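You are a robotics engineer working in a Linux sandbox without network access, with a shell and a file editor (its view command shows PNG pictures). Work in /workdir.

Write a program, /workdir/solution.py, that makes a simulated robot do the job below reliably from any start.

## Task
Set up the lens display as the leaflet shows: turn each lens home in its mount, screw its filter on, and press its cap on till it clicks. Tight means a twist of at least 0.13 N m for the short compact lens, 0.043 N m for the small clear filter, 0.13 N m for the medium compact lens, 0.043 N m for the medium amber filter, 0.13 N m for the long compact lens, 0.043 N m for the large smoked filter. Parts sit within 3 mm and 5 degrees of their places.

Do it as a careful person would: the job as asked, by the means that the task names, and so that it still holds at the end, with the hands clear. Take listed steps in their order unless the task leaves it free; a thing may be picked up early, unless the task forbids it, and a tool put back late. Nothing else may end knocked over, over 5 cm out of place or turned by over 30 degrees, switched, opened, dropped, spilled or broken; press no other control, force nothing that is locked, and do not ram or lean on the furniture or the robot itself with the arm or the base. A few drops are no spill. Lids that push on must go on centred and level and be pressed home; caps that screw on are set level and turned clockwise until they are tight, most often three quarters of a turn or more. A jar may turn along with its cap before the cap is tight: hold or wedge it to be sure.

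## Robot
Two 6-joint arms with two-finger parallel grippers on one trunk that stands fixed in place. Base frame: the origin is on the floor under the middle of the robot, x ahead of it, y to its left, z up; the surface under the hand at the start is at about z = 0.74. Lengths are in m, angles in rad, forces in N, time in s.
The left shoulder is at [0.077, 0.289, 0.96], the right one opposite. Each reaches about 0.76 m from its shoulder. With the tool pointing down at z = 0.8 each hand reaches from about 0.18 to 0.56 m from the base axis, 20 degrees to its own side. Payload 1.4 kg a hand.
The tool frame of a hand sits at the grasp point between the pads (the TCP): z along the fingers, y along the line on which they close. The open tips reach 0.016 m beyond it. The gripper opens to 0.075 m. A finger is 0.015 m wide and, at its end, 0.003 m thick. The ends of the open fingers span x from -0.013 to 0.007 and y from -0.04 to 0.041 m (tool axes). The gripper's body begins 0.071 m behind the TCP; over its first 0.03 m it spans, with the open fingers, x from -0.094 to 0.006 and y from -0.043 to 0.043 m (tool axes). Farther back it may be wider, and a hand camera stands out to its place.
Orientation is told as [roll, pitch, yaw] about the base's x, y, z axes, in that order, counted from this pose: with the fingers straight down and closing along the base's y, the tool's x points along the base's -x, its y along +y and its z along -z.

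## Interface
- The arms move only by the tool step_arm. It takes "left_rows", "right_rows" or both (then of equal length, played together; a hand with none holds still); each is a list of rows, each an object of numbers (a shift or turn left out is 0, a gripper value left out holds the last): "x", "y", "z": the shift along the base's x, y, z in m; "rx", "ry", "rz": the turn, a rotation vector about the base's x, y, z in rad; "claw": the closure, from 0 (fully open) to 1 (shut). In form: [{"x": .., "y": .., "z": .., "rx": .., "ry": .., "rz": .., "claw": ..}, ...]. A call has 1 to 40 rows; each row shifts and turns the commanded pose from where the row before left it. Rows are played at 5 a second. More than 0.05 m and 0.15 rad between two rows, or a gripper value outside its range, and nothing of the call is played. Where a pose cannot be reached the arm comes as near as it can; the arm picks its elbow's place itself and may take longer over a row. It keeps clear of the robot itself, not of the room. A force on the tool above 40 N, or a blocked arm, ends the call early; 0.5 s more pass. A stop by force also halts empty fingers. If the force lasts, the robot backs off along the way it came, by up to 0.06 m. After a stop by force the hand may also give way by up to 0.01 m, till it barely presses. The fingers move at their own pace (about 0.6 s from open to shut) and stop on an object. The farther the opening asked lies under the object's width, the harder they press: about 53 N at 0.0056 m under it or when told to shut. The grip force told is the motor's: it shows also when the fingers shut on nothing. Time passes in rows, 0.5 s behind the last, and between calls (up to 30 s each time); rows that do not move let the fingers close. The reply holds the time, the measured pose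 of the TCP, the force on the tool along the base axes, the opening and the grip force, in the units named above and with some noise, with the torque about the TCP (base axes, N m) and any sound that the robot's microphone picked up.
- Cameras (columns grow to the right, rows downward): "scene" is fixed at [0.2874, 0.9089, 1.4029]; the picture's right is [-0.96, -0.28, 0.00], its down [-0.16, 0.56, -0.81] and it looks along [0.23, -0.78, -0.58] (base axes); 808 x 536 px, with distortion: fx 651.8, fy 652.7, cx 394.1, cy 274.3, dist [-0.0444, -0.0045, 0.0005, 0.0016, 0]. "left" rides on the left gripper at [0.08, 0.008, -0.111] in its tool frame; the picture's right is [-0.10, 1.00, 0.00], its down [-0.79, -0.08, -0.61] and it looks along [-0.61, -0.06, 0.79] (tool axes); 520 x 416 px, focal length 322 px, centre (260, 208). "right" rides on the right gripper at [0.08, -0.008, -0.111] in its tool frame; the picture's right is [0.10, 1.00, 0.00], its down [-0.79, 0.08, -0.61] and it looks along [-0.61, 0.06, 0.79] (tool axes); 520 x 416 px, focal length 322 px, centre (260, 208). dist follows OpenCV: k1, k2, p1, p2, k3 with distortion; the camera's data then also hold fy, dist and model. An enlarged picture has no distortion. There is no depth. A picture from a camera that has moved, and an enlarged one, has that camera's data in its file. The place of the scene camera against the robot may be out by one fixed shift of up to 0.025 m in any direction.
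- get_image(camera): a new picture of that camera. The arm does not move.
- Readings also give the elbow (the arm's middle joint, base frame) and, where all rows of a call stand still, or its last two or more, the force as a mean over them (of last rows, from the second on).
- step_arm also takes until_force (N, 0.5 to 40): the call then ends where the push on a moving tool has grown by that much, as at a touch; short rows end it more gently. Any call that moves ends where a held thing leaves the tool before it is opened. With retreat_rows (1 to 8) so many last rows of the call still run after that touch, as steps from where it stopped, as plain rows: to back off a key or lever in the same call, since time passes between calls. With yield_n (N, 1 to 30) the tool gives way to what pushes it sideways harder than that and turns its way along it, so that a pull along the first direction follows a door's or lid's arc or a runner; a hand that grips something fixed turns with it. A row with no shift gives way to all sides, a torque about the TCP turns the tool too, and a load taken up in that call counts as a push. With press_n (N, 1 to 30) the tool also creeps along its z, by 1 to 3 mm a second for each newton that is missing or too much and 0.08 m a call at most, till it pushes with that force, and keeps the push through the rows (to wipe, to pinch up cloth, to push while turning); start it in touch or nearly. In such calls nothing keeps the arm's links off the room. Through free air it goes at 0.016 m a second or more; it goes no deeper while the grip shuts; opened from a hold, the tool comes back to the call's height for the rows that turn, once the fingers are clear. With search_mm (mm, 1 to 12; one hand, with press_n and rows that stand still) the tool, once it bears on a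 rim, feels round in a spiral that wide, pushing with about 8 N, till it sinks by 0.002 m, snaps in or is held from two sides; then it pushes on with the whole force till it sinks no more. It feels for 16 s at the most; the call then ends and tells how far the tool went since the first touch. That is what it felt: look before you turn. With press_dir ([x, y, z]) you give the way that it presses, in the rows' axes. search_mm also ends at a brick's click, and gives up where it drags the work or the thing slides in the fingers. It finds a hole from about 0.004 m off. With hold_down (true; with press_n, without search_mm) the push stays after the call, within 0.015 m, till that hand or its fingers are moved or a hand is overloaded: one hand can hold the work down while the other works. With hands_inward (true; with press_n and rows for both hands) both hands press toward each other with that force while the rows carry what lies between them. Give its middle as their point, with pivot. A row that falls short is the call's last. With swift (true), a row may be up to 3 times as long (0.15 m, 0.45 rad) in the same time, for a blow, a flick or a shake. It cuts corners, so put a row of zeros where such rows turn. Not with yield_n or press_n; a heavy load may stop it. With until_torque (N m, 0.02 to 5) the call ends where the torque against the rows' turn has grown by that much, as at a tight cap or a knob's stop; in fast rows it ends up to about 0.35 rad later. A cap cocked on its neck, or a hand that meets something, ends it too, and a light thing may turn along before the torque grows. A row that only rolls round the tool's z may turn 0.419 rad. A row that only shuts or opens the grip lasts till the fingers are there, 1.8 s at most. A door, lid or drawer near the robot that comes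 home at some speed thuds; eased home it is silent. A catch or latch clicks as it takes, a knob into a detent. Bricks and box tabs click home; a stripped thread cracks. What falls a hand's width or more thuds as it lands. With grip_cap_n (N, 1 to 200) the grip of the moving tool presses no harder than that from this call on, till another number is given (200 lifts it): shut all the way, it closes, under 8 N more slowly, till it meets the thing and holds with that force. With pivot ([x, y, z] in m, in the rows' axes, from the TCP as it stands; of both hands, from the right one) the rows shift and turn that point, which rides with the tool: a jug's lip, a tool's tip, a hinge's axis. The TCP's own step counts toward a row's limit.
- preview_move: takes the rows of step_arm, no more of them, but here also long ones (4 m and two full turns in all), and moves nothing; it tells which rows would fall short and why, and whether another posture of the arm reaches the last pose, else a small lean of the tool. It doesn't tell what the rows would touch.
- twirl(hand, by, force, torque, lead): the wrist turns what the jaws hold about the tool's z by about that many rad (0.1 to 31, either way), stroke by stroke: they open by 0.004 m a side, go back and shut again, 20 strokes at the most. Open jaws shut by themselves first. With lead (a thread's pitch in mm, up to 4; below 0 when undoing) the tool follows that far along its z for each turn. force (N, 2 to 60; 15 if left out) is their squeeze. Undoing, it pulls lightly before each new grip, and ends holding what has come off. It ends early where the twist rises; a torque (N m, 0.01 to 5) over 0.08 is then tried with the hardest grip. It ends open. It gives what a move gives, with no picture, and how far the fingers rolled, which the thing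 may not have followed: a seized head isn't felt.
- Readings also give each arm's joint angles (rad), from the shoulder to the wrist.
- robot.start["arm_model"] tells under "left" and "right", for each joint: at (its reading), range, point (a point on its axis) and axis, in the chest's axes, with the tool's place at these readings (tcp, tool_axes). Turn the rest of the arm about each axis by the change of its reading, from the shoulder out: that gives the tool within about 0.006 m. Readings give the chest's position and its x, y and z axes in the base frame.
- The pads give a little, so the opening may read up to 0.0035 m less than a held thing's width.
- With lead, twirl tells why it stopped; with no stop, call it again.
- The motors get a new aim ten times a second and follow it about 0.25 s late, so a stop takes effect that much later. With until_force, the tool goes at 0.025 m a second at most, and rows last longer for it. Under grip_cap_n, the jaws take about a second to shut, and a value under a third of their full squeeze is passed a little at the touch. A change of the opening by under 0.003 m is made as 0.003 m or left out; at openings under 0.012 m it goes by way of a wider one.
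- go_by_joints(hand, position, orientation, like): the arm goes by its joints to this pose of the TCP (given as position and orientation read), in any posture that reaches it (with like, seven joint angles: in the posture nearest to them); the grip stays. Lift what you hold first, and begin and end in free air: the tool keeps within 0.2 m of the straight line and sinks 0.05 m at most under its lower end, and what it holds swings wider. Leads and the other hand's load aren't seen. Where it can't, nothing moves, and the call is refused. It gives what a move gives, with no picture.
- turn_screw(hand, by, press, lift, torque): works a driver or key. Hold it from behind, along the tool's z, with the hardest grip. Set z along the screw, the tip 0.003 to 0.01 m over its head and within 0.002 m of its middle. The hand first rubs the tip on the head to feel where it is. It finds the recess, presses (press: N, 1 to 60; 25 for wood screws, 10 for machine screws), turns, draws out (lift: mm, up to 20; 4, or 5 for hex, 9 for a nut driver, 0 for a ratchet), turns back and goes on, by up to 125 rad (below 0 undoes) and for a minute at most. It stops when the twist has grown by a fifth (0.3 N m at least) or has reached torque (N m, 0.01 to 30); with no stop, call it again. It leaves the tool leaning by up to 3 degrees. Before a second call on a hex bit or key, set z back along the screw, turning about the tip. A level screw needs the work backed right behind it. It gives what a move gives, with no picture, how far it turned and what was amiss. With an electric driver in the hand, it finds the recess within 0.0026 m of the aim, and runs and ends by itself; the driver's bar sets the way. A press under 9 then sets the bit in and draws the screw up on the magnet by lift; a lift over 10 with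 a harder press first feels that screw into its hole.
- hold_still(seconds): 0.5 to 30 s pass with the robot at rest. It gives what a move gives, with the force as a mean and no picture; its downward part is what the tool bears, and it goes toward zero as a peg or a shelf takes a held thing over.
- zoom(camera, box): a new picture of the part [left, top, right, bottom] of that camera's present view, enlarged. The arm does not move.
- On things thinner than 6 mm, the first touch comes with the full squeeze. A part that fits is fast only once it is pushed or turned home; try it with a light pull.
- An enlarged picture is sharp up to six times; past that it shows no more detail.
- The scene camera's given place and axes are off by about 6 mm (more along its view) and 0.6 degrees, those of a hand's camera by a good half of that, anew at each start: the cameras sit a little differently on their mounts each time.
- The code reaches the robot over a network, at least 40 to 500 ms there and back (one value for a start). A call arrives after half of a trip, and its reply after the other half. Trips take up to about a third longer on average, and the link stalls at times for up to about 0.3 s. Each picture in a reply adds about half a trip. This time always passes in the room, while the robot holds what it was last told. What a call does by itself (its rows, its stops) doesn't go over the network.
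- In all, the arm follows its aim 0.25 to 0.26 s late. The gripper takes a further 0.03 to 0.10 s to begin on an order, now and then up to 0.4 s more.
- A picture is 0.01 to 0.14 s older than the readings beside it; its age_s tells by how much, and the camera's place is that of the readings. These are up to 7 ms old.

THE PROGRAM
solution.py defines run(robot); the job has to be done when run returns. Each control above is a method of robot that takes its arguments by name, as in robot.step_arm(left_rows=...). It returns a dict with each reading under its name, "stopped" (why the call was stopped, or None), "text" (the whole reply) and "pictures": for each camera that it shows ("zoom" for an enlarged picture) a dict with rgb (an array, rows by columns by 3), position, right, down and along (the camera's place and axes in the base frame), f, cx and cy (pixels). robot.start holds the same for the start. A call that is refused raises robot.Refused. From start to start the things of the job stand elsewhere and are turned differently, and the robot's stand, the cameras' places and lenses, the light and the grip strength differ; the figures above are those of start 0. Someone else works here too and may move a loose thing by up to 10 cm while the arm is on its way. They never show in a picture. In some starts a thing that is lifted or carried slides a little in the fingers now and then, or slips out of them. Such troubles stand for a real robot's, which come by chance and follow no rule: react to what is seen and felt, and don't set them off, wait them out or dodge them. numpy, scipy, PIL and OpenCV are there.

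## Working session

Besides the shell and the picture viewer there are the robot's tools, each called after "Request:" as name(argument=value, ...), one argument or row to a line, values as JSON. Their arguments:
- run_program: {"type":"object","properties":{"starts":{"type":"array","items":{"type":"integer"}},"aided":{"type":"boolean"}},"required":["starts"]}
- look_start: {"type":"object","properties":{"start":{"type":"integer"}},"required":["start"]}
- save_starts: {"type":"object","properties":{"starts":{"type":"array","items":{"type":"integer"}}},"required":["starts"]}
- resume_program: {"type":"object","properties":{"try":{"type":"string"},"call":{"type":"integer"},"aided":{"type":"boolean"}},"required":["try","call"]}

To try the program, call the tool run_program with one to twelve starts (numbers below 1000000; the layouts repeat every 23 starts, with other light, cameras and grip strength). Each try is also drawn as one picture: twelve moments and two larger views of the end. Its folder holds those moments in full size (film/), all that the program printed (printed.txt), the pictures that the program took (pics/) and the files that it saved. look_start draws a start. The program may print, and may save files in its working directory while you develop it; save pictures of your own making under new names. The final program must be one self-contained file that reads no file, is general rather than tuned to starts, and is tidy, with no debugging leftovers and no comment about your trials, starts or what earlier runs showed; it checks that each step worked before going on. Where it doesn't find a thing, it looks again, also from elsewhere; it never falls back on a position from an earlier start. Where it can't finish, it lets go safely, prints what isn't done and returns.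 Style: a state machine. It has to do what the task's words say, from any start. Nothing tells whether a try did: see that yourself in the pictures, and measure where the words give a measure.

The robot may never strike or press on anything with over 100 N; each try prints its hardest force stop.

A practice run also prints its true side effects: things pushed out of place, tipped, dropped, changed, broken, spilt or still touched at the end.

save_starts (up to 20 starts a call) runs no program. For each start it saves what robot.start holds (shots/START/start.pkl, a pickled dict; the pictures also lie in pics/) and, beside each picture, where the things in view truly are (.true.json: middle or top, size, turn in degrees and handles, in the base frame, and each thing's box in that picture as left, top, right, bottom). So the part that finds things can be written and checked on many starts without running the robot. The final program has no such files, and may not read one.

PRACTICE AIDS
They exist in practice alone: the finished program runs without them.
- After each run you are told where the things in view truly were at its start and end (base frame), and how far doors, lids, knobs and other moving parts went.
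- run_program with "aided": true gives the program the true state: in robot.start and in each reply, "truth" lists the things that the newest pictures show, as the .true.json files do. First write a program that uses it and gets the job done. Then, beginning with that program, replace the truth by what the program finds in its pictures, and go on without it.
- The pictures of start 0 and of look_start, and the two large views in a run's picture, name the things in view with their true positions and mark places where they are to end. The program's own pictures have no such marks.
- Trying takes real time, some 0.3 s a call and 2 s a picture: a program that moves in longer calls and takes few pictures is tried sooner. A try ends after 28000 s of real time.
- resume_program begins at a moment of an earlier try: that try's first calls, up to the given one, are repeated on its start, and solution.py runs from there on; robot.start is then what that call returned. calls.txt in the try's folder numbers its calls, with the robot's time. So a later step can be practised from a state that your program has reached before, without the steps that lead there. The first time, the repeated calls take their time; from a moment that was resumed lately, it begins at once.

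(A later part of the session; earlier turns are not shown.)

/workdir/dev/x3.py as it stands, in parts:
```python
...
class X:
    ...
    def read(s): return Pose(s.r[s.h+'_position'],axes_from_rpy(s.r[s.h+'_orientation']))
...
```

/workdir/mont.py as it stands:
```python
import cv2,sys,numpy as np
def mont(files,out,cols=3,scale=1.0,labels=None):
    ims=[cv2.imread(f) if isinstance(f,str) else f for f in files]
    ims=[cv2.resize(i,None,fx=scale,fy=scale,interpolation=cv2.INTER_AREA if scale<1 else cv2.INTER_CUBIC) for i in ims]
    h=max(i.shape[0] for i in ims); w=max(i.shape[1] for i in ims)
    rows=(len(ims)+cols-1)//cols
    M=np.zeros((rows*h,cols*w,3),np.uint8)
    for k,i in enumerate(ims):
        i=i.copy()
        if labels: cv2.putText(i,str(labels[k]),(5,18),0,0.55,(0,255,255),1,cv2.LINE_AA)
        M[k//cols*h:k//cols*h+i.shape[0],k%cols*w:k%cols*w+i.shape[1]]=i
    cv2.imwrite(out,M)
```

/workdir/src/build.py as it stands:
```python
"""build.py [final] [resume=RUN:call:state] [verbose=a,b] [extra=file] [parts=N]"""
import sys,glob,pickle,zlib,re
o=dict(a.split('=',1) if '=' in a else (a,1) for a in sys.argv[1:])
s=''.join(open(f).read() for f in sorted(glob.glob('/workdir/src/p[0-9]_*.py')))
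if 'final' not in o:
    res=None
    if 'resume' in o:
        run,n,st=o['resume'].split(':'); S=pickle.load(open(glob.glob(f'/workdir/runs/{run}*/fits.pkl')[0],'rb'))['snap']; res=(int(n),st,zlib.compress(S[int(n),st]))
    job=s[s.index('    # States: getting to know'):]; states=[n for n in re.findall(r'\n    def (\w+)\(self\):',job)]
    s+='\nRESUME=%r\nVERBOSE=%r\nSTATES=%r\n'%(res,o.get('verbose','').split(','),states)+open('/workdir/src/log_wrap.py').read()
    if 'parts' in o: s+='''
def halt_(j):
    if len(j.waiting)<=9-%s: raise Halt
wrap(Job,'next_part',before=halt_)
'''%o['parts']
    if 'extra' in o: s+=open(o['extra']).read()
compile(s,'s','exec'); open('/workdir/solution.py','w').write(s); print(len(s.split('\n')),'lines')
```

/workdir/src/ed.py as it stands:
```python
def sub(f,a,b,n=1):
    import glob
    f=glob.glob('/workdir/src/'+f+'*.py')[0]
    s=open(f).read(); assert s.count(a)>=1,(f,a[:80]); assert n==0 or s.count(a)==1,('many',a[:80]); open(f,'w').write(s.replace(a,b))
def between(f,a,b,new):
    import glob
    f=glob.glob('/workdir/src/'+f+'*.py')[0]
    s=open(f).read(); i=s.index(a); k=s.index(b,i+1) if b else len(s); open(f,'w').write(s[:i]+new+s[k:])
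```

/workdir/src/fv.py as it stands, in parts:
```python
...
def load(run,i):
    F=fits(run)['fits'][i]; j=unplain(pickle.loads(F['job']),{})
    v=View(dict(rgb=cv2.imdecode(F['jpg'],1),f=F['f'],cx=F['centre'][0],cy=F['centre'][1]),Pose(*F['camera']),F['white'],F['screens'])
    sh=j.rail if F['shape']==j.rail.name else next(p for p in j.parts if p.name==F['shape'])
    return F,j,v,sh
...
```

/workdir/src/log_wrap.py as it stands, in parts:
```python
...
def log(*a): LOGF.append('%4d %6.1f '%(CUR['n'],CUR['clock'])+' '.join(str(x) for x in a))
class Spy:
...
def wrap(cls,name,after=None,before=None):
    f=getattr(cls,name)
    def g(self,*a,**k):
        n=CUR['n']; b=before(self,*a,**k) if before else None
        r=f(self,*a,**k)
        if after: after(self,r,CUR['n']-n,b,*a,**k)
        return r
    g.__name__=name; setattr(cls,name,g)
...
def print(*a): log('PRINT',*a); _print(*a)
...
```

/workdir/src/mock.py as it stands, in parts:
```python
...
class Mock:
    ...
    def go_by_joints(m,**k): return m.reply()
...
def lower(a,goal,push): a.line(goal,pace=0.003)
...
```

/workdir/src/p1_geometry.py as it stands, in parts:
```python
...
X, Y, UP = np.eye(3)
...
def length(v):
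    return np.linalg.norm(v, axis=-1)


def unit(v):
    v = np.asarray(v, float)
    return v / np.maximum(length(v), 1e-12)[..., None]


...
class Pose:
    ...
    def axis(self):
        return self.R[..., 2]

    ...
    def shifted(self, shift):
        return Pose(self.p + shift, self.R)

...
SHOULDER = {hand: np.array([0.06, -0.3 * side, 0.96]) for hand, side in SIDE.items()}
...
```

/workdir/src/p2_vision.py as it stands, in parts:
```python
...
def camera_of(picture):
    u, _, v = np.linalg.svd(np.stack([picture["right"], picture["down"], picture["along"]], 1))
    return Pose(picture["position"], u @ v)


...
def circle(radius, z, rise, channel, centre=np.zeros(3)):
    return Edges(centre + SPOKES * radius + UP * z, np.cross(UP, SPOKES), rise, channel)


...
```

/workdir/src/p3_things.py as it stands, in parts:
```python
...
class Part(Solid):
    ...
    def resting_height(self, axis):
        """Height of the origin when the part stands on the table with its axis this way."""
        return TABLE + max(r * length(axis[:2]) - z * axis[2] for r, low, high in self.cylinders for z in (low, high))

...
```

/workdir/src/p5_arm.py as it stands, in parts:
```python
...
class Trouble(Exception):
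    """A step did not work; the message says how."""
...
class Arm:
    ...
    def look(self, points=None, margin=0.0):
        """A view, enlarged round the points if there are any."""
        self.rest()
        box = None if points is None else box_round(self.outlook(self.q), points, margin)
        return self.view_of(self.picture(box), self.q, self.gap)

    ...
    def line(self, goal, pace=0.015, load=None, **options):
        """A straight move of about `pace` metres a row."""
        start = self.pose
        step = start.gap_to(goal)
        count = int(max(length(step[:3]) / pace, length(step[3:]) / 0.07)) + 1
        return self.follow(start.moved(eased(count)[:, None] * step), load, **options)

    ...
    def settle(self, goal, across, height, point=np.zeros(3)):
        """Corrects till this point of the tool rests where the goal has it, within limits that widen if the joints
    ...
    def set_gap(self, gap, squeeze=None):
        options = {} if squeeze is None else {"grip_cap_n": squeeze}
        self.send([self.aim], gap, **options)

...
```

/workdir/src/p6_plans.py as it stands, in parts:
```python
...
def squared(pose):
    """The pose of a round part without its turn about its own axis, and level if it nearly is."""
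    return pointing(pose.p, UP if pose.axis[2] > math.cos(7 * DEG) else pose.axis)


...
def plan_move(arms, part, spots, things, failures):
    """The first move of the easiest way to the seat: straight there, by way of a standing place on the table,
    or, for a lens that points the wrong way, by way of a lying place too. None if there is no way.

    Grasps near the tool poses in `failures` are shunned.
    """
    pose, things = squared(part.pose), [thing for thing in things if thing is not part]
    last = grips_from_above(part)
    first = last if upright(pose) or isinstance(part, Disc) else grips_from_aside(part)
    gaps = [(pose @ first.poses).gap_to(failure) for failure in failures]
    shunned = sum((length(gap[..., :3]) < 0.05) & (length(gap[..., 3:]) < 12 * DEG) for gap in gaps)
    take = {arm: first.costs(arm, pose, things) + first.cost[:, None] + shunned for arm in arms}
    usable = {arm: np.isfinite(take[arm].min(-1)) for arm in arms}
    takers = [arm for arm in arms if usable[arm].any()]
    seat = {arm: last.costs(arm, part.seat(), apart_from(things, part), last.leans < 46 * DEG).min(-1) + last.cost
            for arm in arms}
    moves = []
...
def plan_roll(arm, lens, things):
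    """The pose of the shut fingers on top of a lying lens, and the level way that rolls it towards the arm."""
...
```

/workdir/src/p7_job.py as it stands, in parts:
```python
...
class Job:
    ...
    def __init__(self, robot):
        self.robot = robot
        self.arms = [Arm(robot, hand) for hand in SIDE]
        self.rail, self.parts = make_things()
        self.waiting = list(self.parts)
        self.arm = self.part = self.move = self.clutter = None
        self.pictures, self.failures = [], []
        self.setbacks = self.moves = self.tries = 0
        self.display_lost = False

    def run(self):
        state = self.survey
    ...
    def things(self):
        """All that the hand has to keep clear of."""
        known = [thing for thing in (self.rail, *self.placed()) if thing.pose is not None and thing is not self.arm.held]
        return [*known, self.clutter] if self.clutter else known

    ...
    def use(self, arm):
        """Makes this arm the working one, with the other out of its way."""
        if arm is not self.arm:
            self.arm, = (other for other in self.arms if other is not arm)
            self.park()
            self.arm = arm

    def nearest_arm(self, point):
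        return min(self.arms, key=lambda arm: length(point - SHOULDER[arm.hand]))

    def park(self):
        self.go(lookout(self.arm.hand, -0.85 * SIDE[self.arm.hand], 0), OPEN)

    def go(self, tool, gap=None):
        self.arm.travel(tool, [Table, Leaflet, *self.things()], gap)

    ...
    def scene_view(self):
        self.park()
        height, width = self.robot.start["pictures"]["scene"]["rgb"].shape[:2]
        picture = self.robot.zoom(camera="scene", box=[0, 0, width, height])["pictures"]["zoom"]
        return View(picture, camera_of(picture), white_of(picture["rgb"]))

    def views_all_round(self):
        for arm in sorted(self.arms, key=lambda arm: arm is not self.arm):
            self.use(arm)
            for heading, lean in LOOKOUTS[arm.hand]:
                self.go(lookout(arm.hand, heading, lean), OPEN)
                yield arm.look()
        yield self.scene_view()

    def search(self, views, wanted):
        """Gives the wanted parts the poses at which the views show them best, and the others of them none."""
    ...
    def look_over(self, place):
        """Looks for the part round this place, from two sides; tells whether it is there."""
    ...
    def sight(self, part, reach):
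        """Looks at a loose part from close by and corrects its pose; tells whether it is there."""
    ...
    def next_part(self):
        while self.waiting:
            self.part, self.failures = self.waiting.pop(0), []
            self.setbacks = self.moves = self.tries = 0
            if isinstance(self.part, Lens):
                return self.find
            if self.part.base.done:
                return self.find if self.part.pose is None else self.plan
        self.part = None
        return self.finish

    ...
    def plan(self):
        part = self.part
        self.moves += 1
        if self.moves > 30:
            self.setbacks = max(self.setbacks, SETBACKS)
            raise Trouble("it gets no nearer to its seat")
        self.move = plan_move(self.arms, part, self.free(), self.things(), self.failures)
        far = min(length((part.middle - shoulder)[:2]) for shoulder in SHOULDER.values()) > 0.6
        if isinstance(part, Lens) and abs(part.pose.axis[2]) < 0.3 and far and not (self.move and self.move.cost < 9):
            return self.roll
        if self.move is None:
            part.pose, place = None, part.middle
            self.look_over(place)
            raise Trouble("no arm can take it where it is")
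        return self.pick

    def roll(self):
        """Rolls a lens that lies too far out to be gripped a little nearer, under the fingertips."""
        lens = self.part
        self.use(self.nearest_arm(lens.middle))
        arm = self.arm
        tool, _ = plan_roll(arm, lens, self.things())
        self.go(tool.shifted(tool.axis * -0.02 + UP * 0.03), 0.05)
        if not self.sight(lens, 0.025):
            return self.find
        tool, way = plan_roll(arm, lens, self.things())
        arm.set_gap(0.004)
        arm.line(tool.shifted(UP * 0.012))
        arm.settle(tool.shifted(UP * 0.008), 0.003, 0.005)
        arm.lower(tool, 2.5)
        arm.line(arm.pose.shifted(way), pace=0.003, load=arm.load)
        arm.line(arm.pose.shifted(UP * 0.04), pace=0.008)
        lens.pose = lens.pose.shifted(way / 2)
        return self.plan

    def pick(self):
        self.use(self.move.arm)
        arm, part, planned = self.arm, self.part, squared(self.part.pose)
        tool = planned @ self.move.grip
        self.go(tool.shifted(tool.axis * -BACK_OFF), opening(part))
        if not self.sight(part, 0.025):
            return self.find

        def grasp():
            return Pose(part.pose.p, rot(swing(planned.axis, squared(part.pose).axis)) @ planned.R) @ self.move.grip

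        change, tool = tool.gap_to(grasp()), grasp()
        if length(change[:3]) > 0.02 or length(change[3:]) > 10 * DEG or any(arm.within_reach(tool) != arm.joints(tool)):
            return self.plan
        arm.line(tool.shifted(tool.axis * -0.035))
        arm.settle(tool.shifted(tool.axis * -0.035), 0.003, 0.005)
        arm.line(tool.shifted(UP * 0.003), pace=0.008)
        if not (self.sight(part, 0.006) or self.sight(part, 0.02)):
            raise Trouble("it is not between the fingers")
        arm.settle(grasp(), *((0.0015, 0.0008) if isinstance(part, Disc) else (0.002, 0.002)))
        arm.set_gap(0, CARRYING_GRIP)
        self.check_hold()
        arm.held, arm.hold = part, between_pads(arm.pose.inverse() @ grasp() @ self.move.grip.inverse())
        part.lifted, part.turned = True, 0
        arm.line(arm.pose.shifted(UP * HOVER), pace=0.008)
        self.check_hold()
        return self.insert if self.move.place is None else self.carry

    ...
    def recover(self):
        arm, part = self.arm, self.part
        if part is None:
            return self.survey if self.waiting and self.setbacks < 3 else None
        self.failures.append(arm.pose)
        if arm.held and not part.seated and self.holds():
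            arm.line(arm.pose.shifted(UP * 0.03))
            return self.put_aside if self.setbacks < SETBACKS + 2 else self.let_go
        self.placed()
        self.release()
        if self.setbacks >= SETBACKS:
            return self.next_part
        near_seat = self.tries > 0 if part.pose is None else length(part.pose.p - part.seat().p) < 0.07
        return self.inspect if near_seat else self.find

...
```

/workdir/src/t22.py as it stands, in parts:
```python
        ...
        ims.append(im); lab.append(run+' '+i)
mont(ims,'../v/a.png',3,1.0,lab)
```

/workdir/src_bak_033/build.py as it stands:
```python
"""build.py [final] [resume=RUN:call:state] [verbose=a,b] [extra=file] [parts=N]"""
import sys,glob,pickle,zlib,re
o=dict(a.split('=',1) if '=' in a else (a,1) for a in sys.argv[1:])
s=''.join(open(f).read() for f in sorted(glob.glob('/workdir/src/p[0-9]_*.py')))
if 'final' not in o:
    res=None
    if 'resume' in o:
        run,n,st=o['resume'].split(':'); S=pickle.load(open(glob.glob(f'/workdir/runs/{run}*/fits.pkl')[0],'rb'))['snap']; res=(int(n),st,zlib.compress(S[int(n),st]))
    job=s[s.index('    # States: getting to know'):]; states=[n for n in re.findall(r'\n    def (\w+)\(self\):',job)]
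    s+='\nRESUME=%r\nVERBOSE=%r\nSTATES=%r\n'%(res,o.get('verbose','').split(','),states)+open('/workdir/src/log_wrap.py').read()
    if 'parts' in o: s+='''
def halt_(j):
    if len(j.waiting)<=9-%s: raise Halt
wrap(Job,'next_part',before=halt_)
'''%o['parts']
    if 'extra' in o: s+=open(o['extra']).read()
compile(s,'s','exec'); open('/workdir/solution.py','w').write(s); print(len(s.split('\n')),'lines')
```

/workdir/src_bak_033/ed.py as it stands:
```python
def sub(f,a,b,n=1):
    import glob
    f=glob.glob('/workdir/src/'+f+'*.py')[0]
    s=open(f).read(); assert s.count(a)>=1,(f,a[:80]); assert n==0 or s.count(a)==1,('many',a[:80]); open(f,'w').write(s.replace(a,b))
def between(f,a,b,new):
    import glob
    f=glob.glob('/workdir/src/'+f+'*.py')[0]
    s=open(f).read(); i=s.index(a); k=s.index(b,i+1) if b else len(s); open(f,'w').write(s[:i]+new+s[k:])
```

View /workdir/v/a.png

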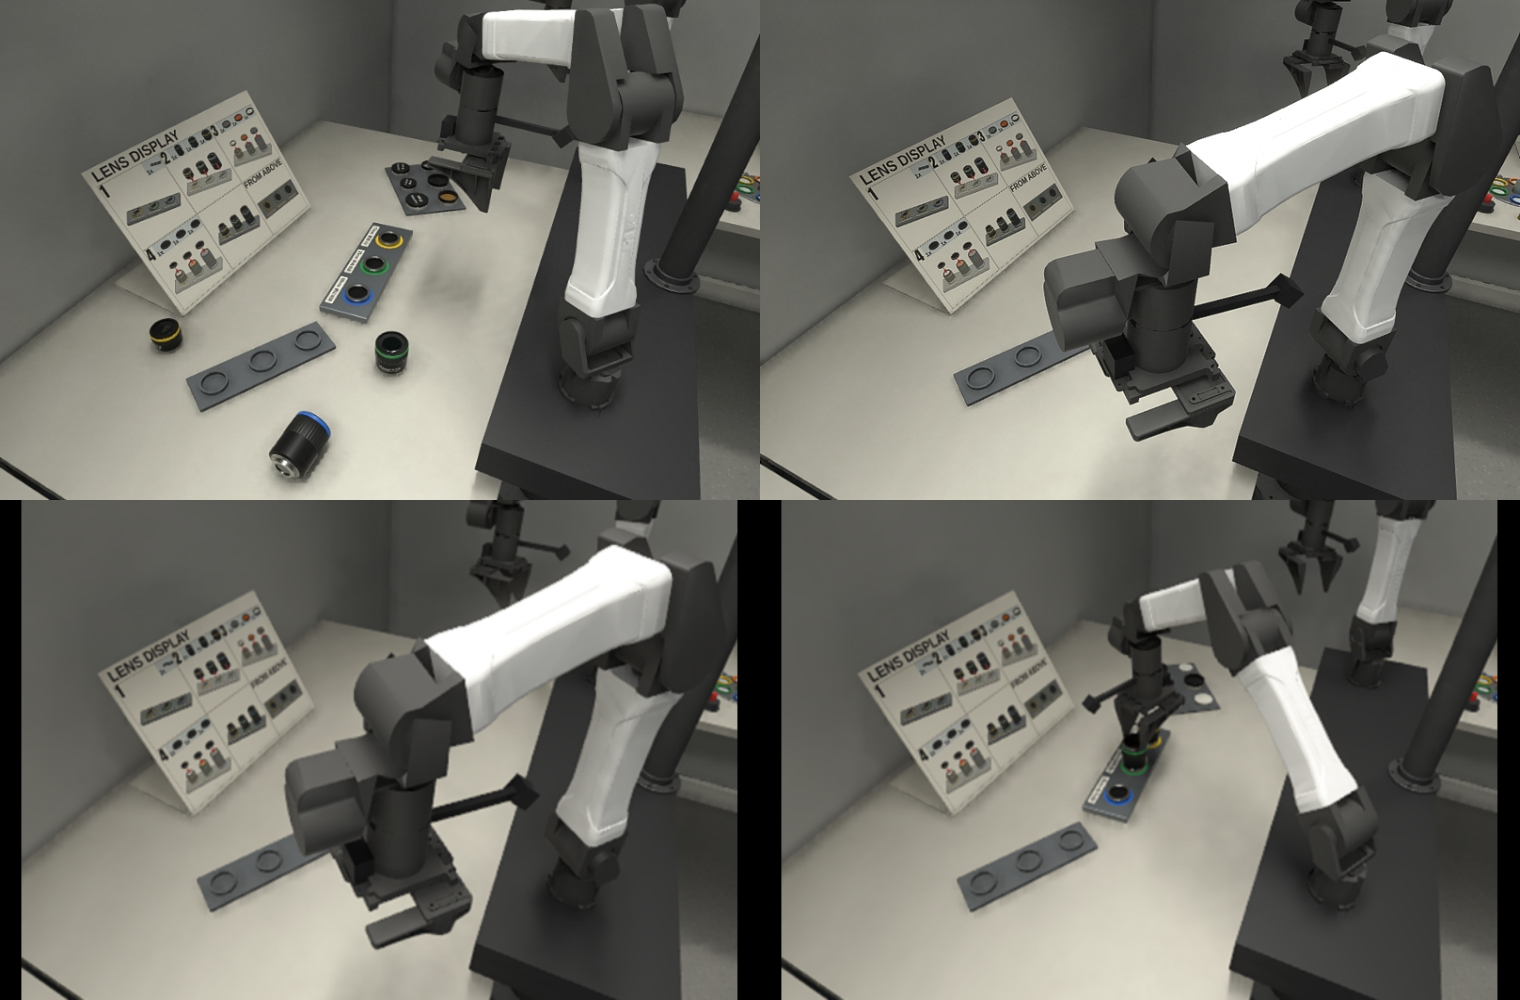

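```bash
cd /workdir/src; python - <<'E'
import glob,re
n=0
for f in sorted(glob.glob('/workdir/runs/03[0-9]_*/log.txt')):
    L=open(f).read().split('\n'); n+=1
    for i,l in enumerate(L):
        if 'PRINT' in l and ('held thing left' in l or 'not in the fingers' in l):
            pre=[x for x in L[:i] if '==' in x][-1]; post=[x for x in L[i:] if '==' in x][:3]
            t=lambda x:re.sub(r'\.0','',x[x.index('true'):x.index('yaw')]) if 'true' in x else ''
            print(f.split('/')[-2],l[:5],' '.join(pre.split()[3:6]),'left' if 'left the' in l else 'check','|',t(pre),'|',' | '.join(p.split()[3]+' '+t(p) for p in post))
print(n)
E
grep -n "==\|PRINT\|move \|!\|match\|lower" ../runs/034_start31/log.txt | sed -n 1,75p | cut -c1-150
```

```text
032_start18  711  pick long lens check | true [551 177 779] tilt 0  | recover true [544 178 779] tilt 0  | find true [544 178 779] tilt 0  | plan true [544 178 779] tilt 0 
033_start11  253  carry long lens left | true [602 434 805] tilt 92  | recover true [304 613 769] tilt 90  | find true [302 633 769] tilt 90  | plan true [302 633 769] tilt 90 
033_start17  305  pick long lens check | true [520 528 779] tilt 0  | recover true [515 521 779] tilt 0  | find true [515 521 779] tilt 0  | plan true [515 521 779] tilt 0 
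033_start19  166  insert medium lens left | true [430 418 811] tilt 1  | recover true [419 199 767] tilt 0  | find true [419 199 767] tilt 0  | plan true [419 199 767] tilt 0 
034_start15  106  insert short lens left | true [685 417 780] tilt 2  | recover true [688 418 760] tilt 0  | find true [688 418 760] tilt 0  | plan true [688 418 760] tilt 0 
034_start15 1028  pick medium cap check | true [567 -245 759] tilt 0  | recover true [565 -245 759] tilt 0  | find true [565 -245 759] tilt 0  | plan true [565 -245 759] tilt 0 
034_start31   98  pick short lens check | true [691 35 760] tilt 0  | recover true [661 72 765] tilt 90  | find true [661 72 765] tilt 90  | plan true [661 72 765] tilt 90 
034_start43  251  carry long lens left | true [389 486 812] tilt 90  | recover true [272 426 769] tilt 90  | find true [150 535 769] tilt 90  | recover true [150 535 769] tilt 90 
36
1:   0    0.0 == survey   
2:  46   56.1 == calibrate  right 
14:  80  111.9 == next_part  left 
15:  80  111.9 == find short lens left [697.2 35.1 757.9] true [691.0 35.0 760.0] tilt 0 yaw -12.0
17:  84  134.8 == plan short lens left [692.9 38.7 758.3] true [691.0 35.0 760.0] tilt 0 yaw -12.0
18:  84  134.8    move left lean 48 cost 7.9 [440.0 140.0 780.0][0. 0. 1.] spots 85
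19:  84  134.8 == pick short lens left [692.9 38.7 758.3] true [691.0 35.0 760.0] tilt 0 yaw -12.0
20:  88  141.9     match#1 short lens  OK 0.93 152 d [-2.2 0.4 0.8] tilt 0.2
22:  94  148.5     match#2 short lens  OK 0.94 153 d [-0.1 -0.2 0.9] tilt 0.2
25:  98  156.8       ! stopped in row 7 (left hand): the held thing left the tool; the commanded pose is now the measured one []
26:  98  156.8 PRINT short lens: it is not in the fingers
27:  98  156.8 == recover short lens left [690.6 39.0 759.9] true [661.0 72.0 765.0] tilt 90 yaw 35.0
28: 101  160.8 == find short lens left [694.7 38.1 818.2] true [661.0 72.0 765.0] tilt 90 yaw 35.0
31: 105  164.4 == plan short lens left [660.8 71.9 765.2] true [661.0 72.0 765.0] tilt 90 yaw 35.0
32: 105  164.4    move left lean -50 cost 8.2 [420.0 140.0 765.0][-1.  0.  0.] spots 85
33: 105  164.4 == pick short lens left [660.8 71.9 765.2] true [661.0 72.0 765.0] tilt 90 yaw 35.0
34: 109  173.6     match#4 short lens  OK 0.97 89 d [-0.0 1.9 -1.4] tilt 0.3
36: 116  181.5     match#5 short lens  FAIL 0.64 41 d [-2.8 -2.1 -0.0] tilt 4.7
37: 118  183.2     match#6 short lens  FAIL 0.76 38 d [-0.6 -5.6 0.1] tilt 2.7
38: 118  183.2 PRINT short lens: it is not between the fingers
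39: 118  183.2 == recover short lens left [660.8 73.9 763.9] true [661.0 72.0 765.0] tilt 90 yaw 35.0
40: 121  187.2 == find short lens left [660.8 73.9 763.9] true [661.0 72.0 765.0] tilt 90 yaw 35.0
42: 125  192.3 == plan short lens left [662.5 72.5 764.4] true [661.0 72.0 765.0] tilt 90 yaw 35.0
43: 125  192.3    move left lean -50 cost 9.7 [420.0 140.0 765.0][-1.  0.  0.] spots 85
44: 125  192.3 == roll short lens left [662.5 72.5 764.4] true [661.0 72.0 765.0] tilt 90 yaw 35.0
45: 129  201.1     match#8 short lens  OK 0.94 119 d [-1.3 2.4 -1.0] tilt 0.6
47: 139  215.1     lower [1.0 0.9 1.2] rot 0.4 calls 5 
48: 141  220.4 == plan short lens left [645.8 64.1 763.5] true [646.0 61.0 765.0] tilt 90 yaw 37.0
49: 141  220.4 == roll short lens left [645.8 64.1 763.5] true [646.0 61.0 765.0] tilt 90 yaw 37.0
50: 145  224.2     match#9 short lens  OK 0.90 134 d [-0.6 -0.3 0.0] tilt 2.0
52: 153  235.6     lower [1.5 1.0 3.7] rot 0.3 calls 3 
53: 155  240.9 == plan short lens left [630.7 52.6 763.4] true [647.0 60.0 765.0] tilt 90 yaw 33.0
54: 155  240.9 == roll short lens left [630.7 52.6 763.4] true [647.0 60.0 765.0] tilt 90 yaw 33.0
55: 159  244.4     match#10 short lens  OK 0.90 157 d [17.4 11.3 0.8] tilt 3.2
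57: 167  256.0     lower [-0.1 0.8 2.6] rot 0.3 calls 4 
58: 169  261.4 == plan short lens left [631.4 52.6 764.3] true [662.0 69.0 765.0] tilt 90 yaw 30.0
59: 169  261.4    move left lean -40 cost 12.8 [440.0 260.0 780.0][0. 0. 1.] spots 85
60: 169  261.4 == roll short lens left [631.4 52.6 764.3] true [662.0 69.0 765.0] tilt 90 yaw 30.0
62: 173  268.8     match#11 short lens  FAIL 0.26 45 d [23.3 19.0 1.3] tilt 5.6
63: 173  268.8 == find short lens left [631.4 52.6 764.3] true [662.0 69.0 765.0] tilt 90 yaw 30.0
65: 177  273.1 == plan short lens left [663.0 68.7 764.8] true [662.0 69.0 765.0] tilt 90 yaw 30.0
66: 177  273.1 == roll short lens left [663.0 68.7 764.8] true [662.0 69.0 765.0] tilt 90 yaw 30.0
68: 181  277.9     match#13 short lens  OK 0.98 124 d [-1.6 3.1 -1.2] tilt 0.5
70: 191  291.9     lower [1.7 -0.6 0.5] rot 0.5 calls 6 
71: 193  297.2 == plan short lens left [645.2 62.0 763.7] true [645.0 58.0 765.0] tilt 90 yaw 29.0
72: 193  297.2 == roll short lens left [645.2 62.0 763.7] true [645.0 58.0 765.0] tilt 90 yaw 29.0
73: 197  300.7     match#14 short lens  OK 0.91 143 d [0.3 -0.1 1.4] tilt 1.2
75: 208  316.9     lower [1.2 -0.3 1.0] rot 0.4 calls 5 
76: 210  322.3 == plan short lens left [628.7 52.2 764.9] true [644.0 57.0 765.0] tilt 90 yaw -156.0
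77: 210  322.3 == roll short lens left [628.7 52.2 764.9] true [644.0 57.0 765.0] tilt 90 yaw -156.0
78: 214  325.9     match#15 short lens  OK 0.88 150 d [17.0 8.5 -1.1] tilt 5.9
80: 223  339.1     lower [1.7 0.2 2.0] rot 0.6 calls 5 
81: 225  344.4 == plan short lens left [626.4 52.1 763.8] true [643.0 56.0 765.0] tilt 90 yaw -161.0
82: 225  344.4 == roll short lens left [626.4 52.1 763.8] true [643.0 56.0 765.0] tilt 90 yaw -161.0
83: 229  348.2     match#16 short lens  OK 0.88 147 d [18.4 7.2 -0.5] tilt 4.1
85: 238  361.4     lower [1.8 -0.1 1.9] rot 0.6 calls 4 
86: 240  366.7 == plan short lens left [625.6 52.4 763.3] true [644.0 56.0 765.0] tilt 90 yaw -163.0
87: 240  366.7 == roll short lens left [625.6 52.4 763.3] true [644.0 56.0 765.0] tilt 90 yaw -163.0
88: 244  370.4     match#17 short lens  OK 0.88 145 d [19.0 6.9 0.2] tilt 1.8
90: 251  382.6     lower [0.2 1.0 3.5] rot 0.2 calls 4 
91: 253  388.0 == plan short lens left [625.8 53.2 763.5] true [641.0 54.0 765.0] tilt 90 yaw -171.0
92: 253  388.0 == roll short lens left [625.8 53.2 763.5] true [641.0 54.0 765.0] tilt 90 yaw -171.0
93: 257  391.8     match#18 short lens  OK 0.88 134 d [18.0 4.6 -0.2] tilt 8.7
95: 265  403.9     lower [1.9 -0.7 2.8] rot 0.6 calls 4 
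96: 267  409.2 == plan short lens left [622.1 54.1 763.2] true [641.0 54.0 765.0] tilt 90 yaw -172.0
97: 267  409.2 == roll short lens left [622.1 54.1 763.2] true [641.0 54.0 765.0] tilt 90 yaw -172.0
99: 271  412.7     match#19 short lens  OK 0.87 139 d [19.5 3.8 0.2] tilt 0.8
101: 279  424.8     lower [-0.6 -1.2 3.4] rot 0.2 calls 4 
102: 281  430.3 == plan short lens left [622.5 55.1 763.4] true [641.0 55.0 765.0] tilt 90 yaw -172.0
103: 281  430.3 == roll short lens left [622.5 55.1 763.4] true [641.0 55.0 765.0] tilt 90 yaw -172.0
104: 285  434.0     match#20 short lens  OK 0.88 143 d [18.5 2.4 0.3] tilt 0.1
106: 292  445.1     lower [-0.2 -0.2 3.3] rot 0.3 calls 4 
107: 294  450.4 == plan short lens left [622.1 54.7 763.7] true [641.0 55.0 765.0] tilt 90 yaw -172.0
108: 294  450.4 == roll short lens left [622.1 54.7 763.7] true [641.0 55.0 765.0] tilt 90 yaw -172.0
110: 298  454.2     match#21 short lens  OK 0.85 137 d [19.0 2.8 -0.4] tilt 0.1
```

```bash
cd /workdir/src; cat dv.py | head -30; python - <<'E'
from dv import *
import json
ims=[]
for s in (0,20,9,5):
    st=pickle.load(open(f'/workdir/shots/{s}/start.pkl','rb')); p=st['pictures']['scene']; rgb=p['rgb'].copy()
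    C=camera_of(p)
    def proj(P):
        d=(np.array(P,float)-C.p)@C.R; u=d[...,:2]/d[...,2:]; r2=(u**2).sum(-1,keepdims=True); u=u*(1-0.0444*r2-0.0045*r2**2); return u*p['f']+[p['cx'],p['cy']]
    for x in (0.1,0.15,0.2):
        for y in np.arange(-0.5,0.9,0.1):
            u=proj([x,y,0.74]); cv2.circle(rgb,tuple(int(v) for v in u),2,{0.1:(255,0,0),0.15:(0,255,0),0.2:(0,100,255)}[x],-1)
            if x==0.2: cv2.putText(rgb,'%.1f'%y,(int(u[0])-30,int(u[1])),0,0.4,(255,0,255))
    ims.append(rgb[...,::-1])
cv2.imwrite('../v/a.png',np.vstack([np.hstack(ims[:2]),np.hstack(ims[2:])]))
E
```

```text
import sys,pickle,glob,json,time
sys.path.append('/workdir'); sys.path.append('/workdir/dev')
from mont import mont
for f in sorted(glob.glob('/workdir/src/p[0-9]_*.py')): exec(compile(open(f).read(),f,'exec'))
np.set_printoptions(precision=4,suppress=True,linewidth=200)
NAMES={'short lens':'short compact lens','medium lens':'medium compact lens','long lens':'long compact lens','clear filter':'small clear filter','amber filter':'medium amber filter','smoked filter':'large smoked filter','small cap':'small pinch cap','medium cap':'medium pinch cap','large cap':'large pinch cap','lens display rail':'lens display rail'}
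def readpose(r,h):
    o=r[h+'_orientation']; return Pose(r[h+'_position'],turn(UP,o[2])@turn(Y,o[1])@turn(X,o[0])@FINGERS_DOWN)
def loadrun(run):
    L=pickle.load(open(f'/workdir/runs/{run}/log.pkl','rb')); T={}; W={}
    for l in L:
        for t in l.get('truth') or []: T.setdefault(t['name'],t)
        k,p=list(l['pictures'].items())[0]; h=l.get('hand'); l['pic']=p
        if k!='zoom' or not h: W.setdefault(h,white_of(p['rgb']))
        if h and 'read' in l:
            l['tool']=readpose(l['read'],h); l['gap']=l['read'][h+'_finger_gap']; l['view']=View(p,camera_of(p),W[h],[l['tool']@s for s in Fingers(l['gap']).screens(0.004)])
        else: l['view']=View(p,camera_of(p),W.get(h,white_of(p['rgb'])))
    return L,T
def draw(view,items,z=1.0,gamma=0.6,others=(),blind=False):
    im=cv2.LUT(view.rgb[...,::-1].copy(),((np.arange(256)/255)**gamma*255).astype(np.uint8))
    if blind: im[...,1]=np.minimum(im[...,1]+view.blind*40,255)
    im=cv2.resize(im,None,fx=z,fy=z,interpolation=cv2.INTER_CUBIC)
    for shape,pose in items:
        for e in shape.edges(pose.inverse()@view.camera.p):
            if not len(e.points): continue
            for u in e.seen_in(view,pose,[o for o in others if o is not shape])[1]: cv2.circle(im,tuple(int(x) for x in (u*z-0.5)*16),12,(0,0,255) if e.channel=='light' else (255,0,255),-1,cv2.LINE_AA,4)
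    return im
RUNS=[f'022_start{s}' for s in (1,2,3,6,9,12,14,21)]
def fingercal(L):
    for h in SIDE:
```

View /workdir/v/a.png

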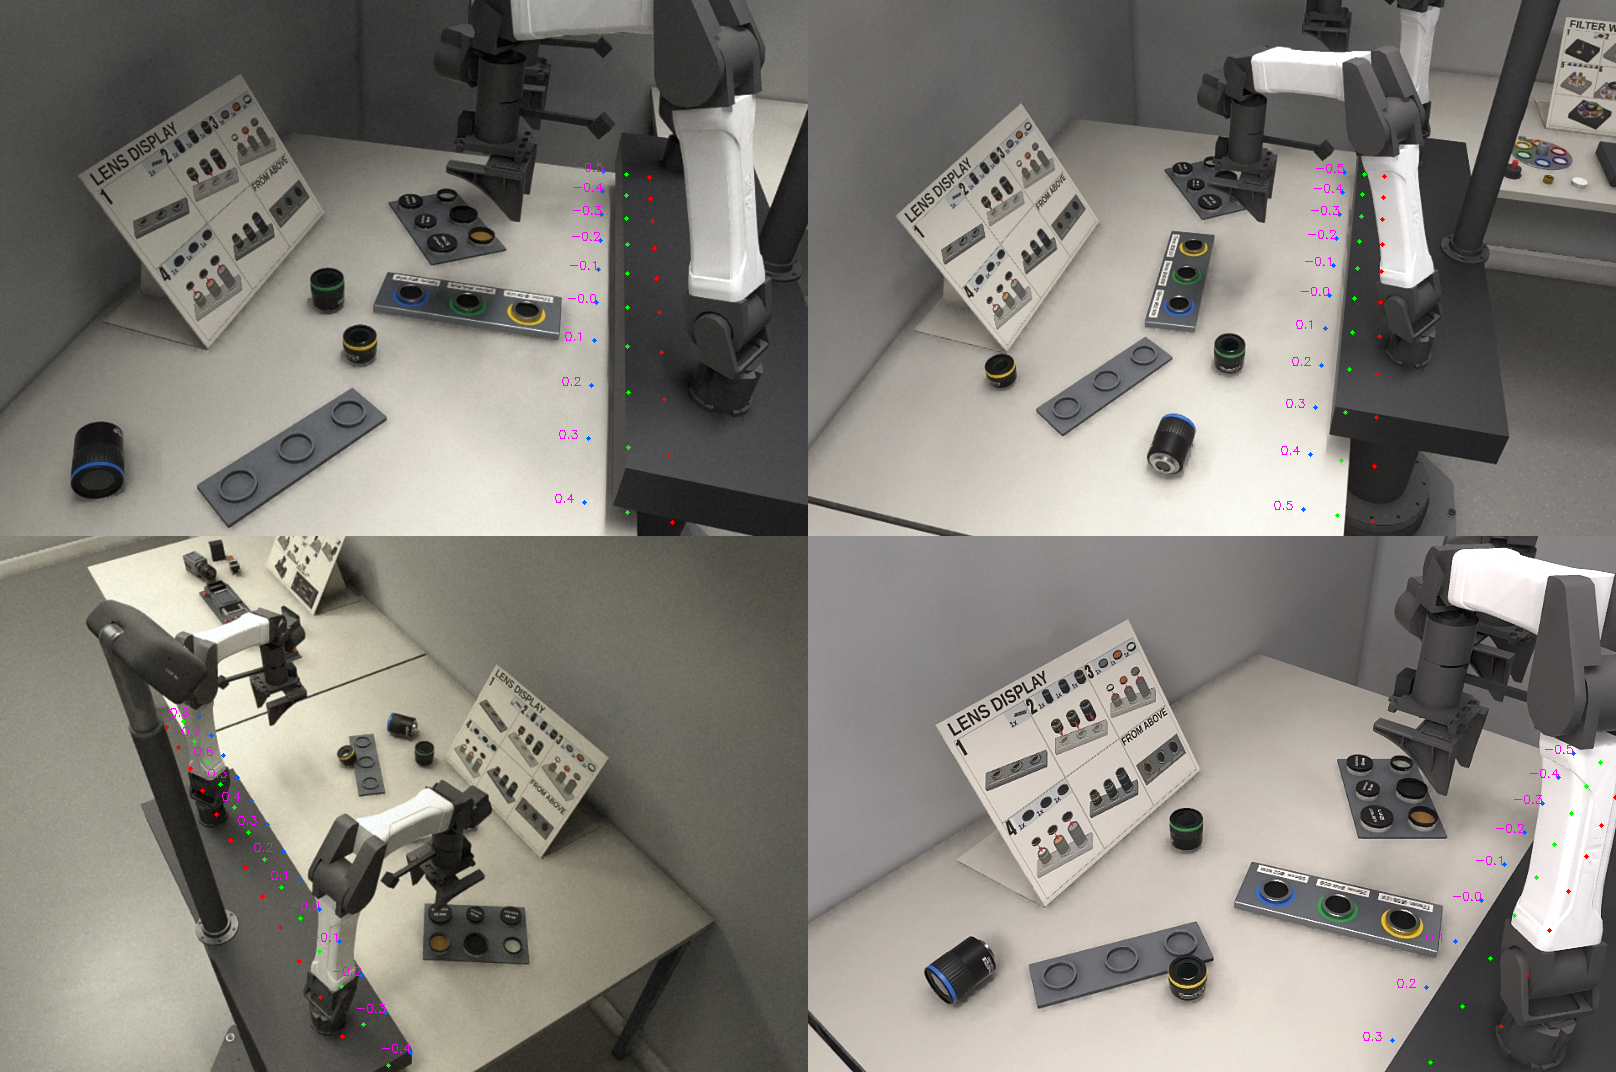

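```bash
cd /workdir/src; python sm.py 34 12,15,23,24,28,29,32,33,39,41 | awk '{s=$0; if (length($5)>7 || $5 ~ /[!w]/) print}' | cut -c1-160; for s in 29 41 15 12; do echo "--- $s"; grep -B5 -A6 "no arm can\|does not get\|not between" ../runs/034_start$s/log.txt | cut -c1-140; done
```

```text
12 long lens 237-386 fP!fPfPDPDPIT 85 [75, 10]
12 small cap 966-1008 PIp<snap>
12 medium cap 1008-1068 PIp<snap>
12 large cap 1068-1125 PIp<snap>
15 short lens 80-186 fPI<LEFT><LEFT>!fPIT 90 [80, 10]
15 long lens 252-480 fRP!fRPPDPDPIT 80 [70, 10]
15 small cap 944-1013 PDPIp<snap>
15 medium cap 1013-1124 P<LEFT>!fPIp?CH<snap>
15 large cap 1124-1171 PIp<snap>
23 long lens 228-419 fRRRPDPDPIT 80 [70, 10]
23 small cap 811-896 PIp?CH<snap>
23 medium cap 896-936 PIp<snap>
23 large cap 936-984 PIp<snap>
24 medium lens 179-348 fRRPfPDPDPIT 85 [70, 15]
24 small cap 1043-1084 PIp<snap>
24 medium cap 1084-1131 PIp<snap>
24 large cap 1131-1221 PIp?CH<snap>
28 long lens 213-363 fRPDPDPIT 80 [70, 10]
28 small cap 729-773 PIp<snap>
28 medium cap 773-814 PIp<snap>
28 large cap 814-897 PIp?CH<snap>
29 long lens 221-348 fPDPIwIT 80 [70, 10]
29 smoked filter 624-829 PD!fPIT 745 [100, 100, 100, 100, 100, 100, 100, 30, 15]
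29 small cap 829-877 PI<snap>p
29 medium cap 877-959 PD!fPIp<snap>
29 large cap 959-1004 PIp<snap>
32 small cap 881-1017 PIp?PIp?CH<snap>
32 medium cap 1017-1061 PIp<snap>
32 large cap 1061-1115 PIp<snap>
33 small cap 929-1046 PIp?PIp<snap>
33 medium cap 1046-1091 PIp<snap>
33 large cap 1091-1145 PIp<snap>
39 small cap 845-951 PIp?CH<snap>
39 medium cap 951-996 PIp<snap>
39 large cap 996-1044 PIp<snap>
41 long lens 238-453 fRRRR!fPDPDPIT 95 [75, 20]
41 small cap 929-975 PIp<snap>
41 medium cap 975-1016 PIp<snap>
41 large cap 1016-1115 PIp?CH<snap>
--- 29
 647 1046.1     bite [-4.4] lean 3
 647 1046.1 == set_down smoked filter right [402.3 -19.4 793.1] true [400.0 -24.0 798.0] tilt 1 yaw 8.0
 653 1054.8     lower [-1.1 -0.5 -6.7] rot 0.2 calls 5 true [397.0 -26.0 746.0] tilt 2 yaw 8.0
 656 1058.7 == plan smoked filter right [398.9 -20.6 741.0] true [397.0 -25.0 745.0] tilt 0 yaw 8.0
 660 1062.7     search#47 smoked filter [394.5 -27.3 753.5][ 0. -0.  1.] true [397.0 -25.0 745.0] tilt 0 yaw 8.0
 660 1062.7 PRINT smoked filter: no arm can take it where it is
 660 1062.7 == recover smoked filter right [394.5 -27.3 753.5] true [397.0 -25.0 745.0] tilt 0 yaw 8.0
 663 1067.0 == find smoked filter right [394.5 -27.3 753.5] true [397.0 -25.0 745.0] tilt 0 yaw 8.0
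 667 1070.8     search#48 smoked filter [395.2 -28.3 753.5][ 0. -0.  1.] true [397.0 -25.0 745.0] tilt 0 yaw 8.0
 667 1070.8 == plan smoked filter right [395.2 -28.3 753.5] true [397.0 -25.0 745.0] tilt 0 yaw 8.0
 667 1070.8    move left lean 25 cost 0.8 seat spots 55
 667 1070.8 == pick smoked filter right [395.2 -28.3 753.5] true [397.0 -25.0 745.0] tilt 0 yaw 8.0
--
 895 1434.8 == set_down medium cap right [439.1 -20.2 794.9] true [438.0 -23.0 798.0] tilt 1 yaw -14.0
 903 1446.5     lower [-0.8 0.5 -6.9] rot 0.1 calls 7 true [439.0 -23.0 745.0] tilt 1 yaw -14.0
 906 1450.4 == plan medium cap right [439.2 -19.5 740.6] true [439.0 -22.0 745.0] tilt 0 yaw -14.0
 910 1455.8     rest calls 2 [-0.5 -0.5 0.4]
 911 1455.8     search#64 medium cap [435.6 -25.4 754.4][ 0. -0.  1.] true [439.0 -22.0 745.0] tilt 0 yaw -14.0
 911 1455.8 PRINT medium cap: no arm can take it where it is
 911 1455.8 == recover medium cap right [435.6 -25.4 754.4] true [439.0 -22.0 745.0] tilt 0 yaw -14.0
 914 1460.3 == find medium cap right [435.6 -25.4 754.4] true [439.0 -22.0 745.0] tilt 0 yaw -14.0
 918 1465.5     rest calls 2 [-0.6 -0.3 -0.8]
 919 1465.5     search#65 medium cap [436.2 -27.6 756.3][ 0. -0.  1.] true [439.0 -22.0 745.0] tilt 0 yaw -14.0
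 919 1465.5 == plan medium cap right [436.2 -27.6 756.3] true [439.0 -22.0 745.0] tilt 0 yaw -14.0
 919 1465.5    move left lean 10 cost 0.2 seat spots 54
--- 41
 288  377.6     match#20 long lens  OK 0.67 74 d [-5.9 -8.2 -9.2] tilt 3.3
 293  385.2     settle [-0.5 0.9 6.3] -> [-0.3 -0.9 -1.8] rot 0.3 calls 3
 298  390.6     lower [2.6 0.6 -0.8] rot 0.6 calls 5 
 300  396.2 == plan long lens left [658.0 257.8 759.8] true [631.0 264.0 769.0] tilt 90 yaw 0.0
 304  400.0     search#21 long lens [641.0 264.0 767.6][-0.   -1.   -0.01] true [631.0 264.0 769.0] tilt 90 yaw 0.0
 304  400.0 PRINT long lens: no arm can take it where it is
 304  400.0 == recover long lens left [641.0 264.0 767.6] true [631.0 264.0 769.0] tilt 90 yaw 0.0
 307  403.5 == find long lens left [641.0 264.0 767.6] true [631.0 264.0 769.0] tilt 90 yaw 0.0
 311  406.8     search#22 long lens [640.9 267.1 766.2][ 0.01 -1.   -0.01] true [631.0 264.0 769.0] tilt 90 yaw 0.0
 311  406.8 == plan long lens left [640.9 267.1 766.2] true [631.0 264.0 769.0] tilt 90 yaw 0.0
 311  406.8    move left lean -90 cost 6.9 [401.0 500.0 769.0][-1.  0.  0.] spots 59
 311  406.8 == pick long lens left [640.9 267.1 766.2] true [631.0 264.0 769.0] tilt 90 yaw 0.0
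--- 15
 268  431.5 == pick long lens left [658.0 525.2 768.5] true [649.0 514.0 769.0] tilt 90 yaw 179.0
 272  445.6     match#21 long lens  OK 0.80 157 d [-9.4 -1.5 -0.1] tilt 0.7
 274  448.5     settle [1.5 0.0 4.3] -> [2.3 -0.1 5.2] rot 0.7 calls 1
 277  453.1     rest calls 2 [0.4 0.5 -0.1]
 278  453.1     match#22 long lens  OK 0.90 171 d [0.4 3.6 0.6] tilt 0.2
 308  492.3 PRINT long lens: the hand does not get to its place
 308  492.3 == recover long lens left [649.6 527.2 769.2] true [651.0 514.0 769.0] tilt 90 yaw 179.0
 311  496.4 == find long lens left [649.6 527.2 769.2] true [651.0 514.0 769.0] tilt 90 yaw 179.0
 315  504.6     search#23 long lens [653.3 527.5 767.3][-0.01  1.    0.01] true [651.0 514.0 769.0] tilt 90 yaw 179.0
 315  504.6 == plan long lens left [653.3 527.5 767.3] true [651.0 514.0 769.0] tilt 90 yaw 179.0
 315  504.6 == roll long lens left [653.3 527.5 767.3] true [651.0 514.0 769.0] tilt 90 yaw 179.0
 319  510.0     match#24 long lens  OK 0.76 84 d [-2.6 -2.0 0.6] tilt 1.3
--- 12
 241  354.5 == pick long lens left [589.1 266.6 769.9] true [588.0 268.0 769.0] tilt 90 yaw 115.0
 245  366.4     match#17 long lens  OK 0.72 142 d [1.8 -3.0 -2.2] tilt 0.2
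 247  369.0     settle [-1.4 0.2 -1.5] -> [-1.1 0.7 -1.0] rot 0.5 calls 1
 250  371.9     match#18 long lens  FAIL 0.64 122 d [-1.3 3.2 2.0] tilt 1.1
 252  373.7     match#19 long lens  FAIL 0.58 112 d [-1.3 3.1 1.9] tilt 1.0
 252  373.7 PRINT long lens: it is not between the fingers
 252  373.7 == recover long lens left [590.9 263.6 767.9] true [588.0 268.0 769.0] tilt 90 yaw 115.0
 255  378.1 == find long lens left [590.9 263.6 767.9] true [588.0 268.0 769.0] tilt 90 yaw 115.0
 259  384.2     search#20 long lens [593.8 265.6 767.0][ 0.4  -0.91  0.03] true [588.0 268.0 769.0] tilt 90 yaw 115.0
 259  384.2 == plan long lens left [593.8 265.6 767.0] true [588.0 268.0 769.0] tilt 90 yaw 115.0
 259  384.2    move left lean 90 cost 5.4 [480.0 259.0 769.0][0. 1. 0.] spots 59
 259  384.2 == pick long lens left [593.8 265.6 767.0] true [588.0 268.0 769.0] tilt 90 yaw 115.0
```

```bash
cd /workdir/src; python - <<'E'
from ed import *
sub('p6','''    pose, things = squared(part.pose), [thing for thing in things if thing is not part]
''','''    pose, things = squared(part.pose), [thing for thing in things if thing is not part]
    pose = pose.shifted(UP * max(part.resting_height(pose.axis) - pose.p[2], 0))
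''')
sub('p7','''        if not (self.sight(part, 0.006) or self.sight(part, 0.02)):
            raise Trouble("it is not between the fingers")
''','''        seen = self.sight(part, 0.006) or self.sight(part, 0.02)
        if not seen and isinstance(part, Disc):  # The fingers may hide too much of a lens: then the first look stands.
            raise Trouble("it is not between the fingers")
''')
between('p7','        far = min(length(','    def pick(self):','''        far = min(length((part.middle - shoulder)[:2]) for shoulder in SHOULDER.values()) > 0.6
        lying = isinstance(part, Lens) and abs(part.pose.axis[2]) < 0.3
        if lying and far and not self.stuck and not (self.move and self.move.cost < 9):
            return self.roll
        if self.move is None:
            part.pose, place = None, part.middle
            self.look_over(place)
            raise Trouble("no arm can take it where it is")
        return self.pick

    def roll(self):
        """Rolls a lens that lies too far out to be gripped a little nearer, under the fingertips."""
        lens = self.part
        self.use(self.nearest_arm(lens.middle))
        arm = self.arm
        tool, _ = plan_roll(arm, lens, self.things())
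        above = tool.shifted(tool.axis * -0.02 + UP * 0.03)
        self.go(above, 0.05)
        if not self.sight(lens, 0.025):
            return self.find
        tool, way = plan_roll(arm, lens, self.things())
        arm.set_gap(0.004)
        arm.line(tool.shifted(UP * 0.012))
        arm.settle(tool.shifted(UP * 0.008), 0.003, 0.005)
        arm.lower(tool, 2.5)
        arm.line(arm.pose.shifted(way), pace=0.003, load=arm.load)
        arm.line(arm.pose.shifted(UP * 0.04), pace=0.008)
        start, lens.pose = lens.middle, lens.pose.shifted(way / 2)
        self.go(above, 0.05)
        if not self.sight(lens, 0.025):
            return self.find
        self.stuck = (lens.middle - start) @ unit(way) < 0.006
        return self.plan

''')
sub('p7','        self.display_lost = False\n\n    def run','        self.display_lost = self.stuck = False\n\n    def run')
sub('p7','''            self.part, self.failures = self.waiting.pop(0), []
''','''            self.part, self.failures, self.stuck = self.waiting.pop(0), [], False
''')
sub('p7','''        self.failures.append(arm.pose)
''','''        self.failures.append(arm.pose)
        self.stuck = False
''')
sub('p7','''                yield arm.look()
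        yield self.scene_view()''','''                yield arm.look()
            self.park()
            yield arm.look()
        yield self.scene_view()''')
E
cat > drop_test.py <<'E'

# practice only: let go of a part in mid carry, to exercise the recovery
import random
DROPS={}
_getattr=Spy.__getattr__
def _dropping(s,name):
    call=_getattr(s,name)
    if name!='step_arm': return call
    def c(**k):
        j=CUR['job']; a=j.arm
        if a and a.held and not a.held.seated and CUR.get('going') and a.held.name not in DROPS and isinstance(a.held,DROP_KIND):
            rows=k[a.hand+'_rows']; rnd=random.Random(int(a.q.sum()*1e6))
            if len(rows)>4:
                DROPS[a.held.name]=1; n=rnd.randrange(len(rows)-2); rows=[dict(r) for r in rows[:n+3]]; rows[n]['claw']=0.0
                r=call(**dict(k,**{a.hand+'_rows':rows})); log('   DROP at row',n,'of',len(k[a.hand+'_rows']),'z',r[a.hand+'_position'][2])
                r=s.go_by_joints(hand=a.hand,position=r[a.hand+'_position'],orientation=r[a.hand+'_orientation'],like=r[a.hand+'_joint angles'])
                return dict(r,stopped='test: the held thing left the tool')
        return call(**k)
    return c
Spy.__getattr__=_dropping
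wrap(Job,'go',lambda *a,**k:CUR.update(going=False),lambda *a,**k:CUR.update(going=True))
E
(cat drop_test.py; echo 'DROP_KIND=Lens') > drop_lens.py; (cat drop_test.py; echo 'DROP_KIND=Disc') > drop_disc.py; python mock.py 1 > /tmp/mock.txt 2>&1; grep -c Traceback /tmp/mock.txt; python build.py parts=3 extra=drop_lens.py
```

```text
0
2231 lines
```

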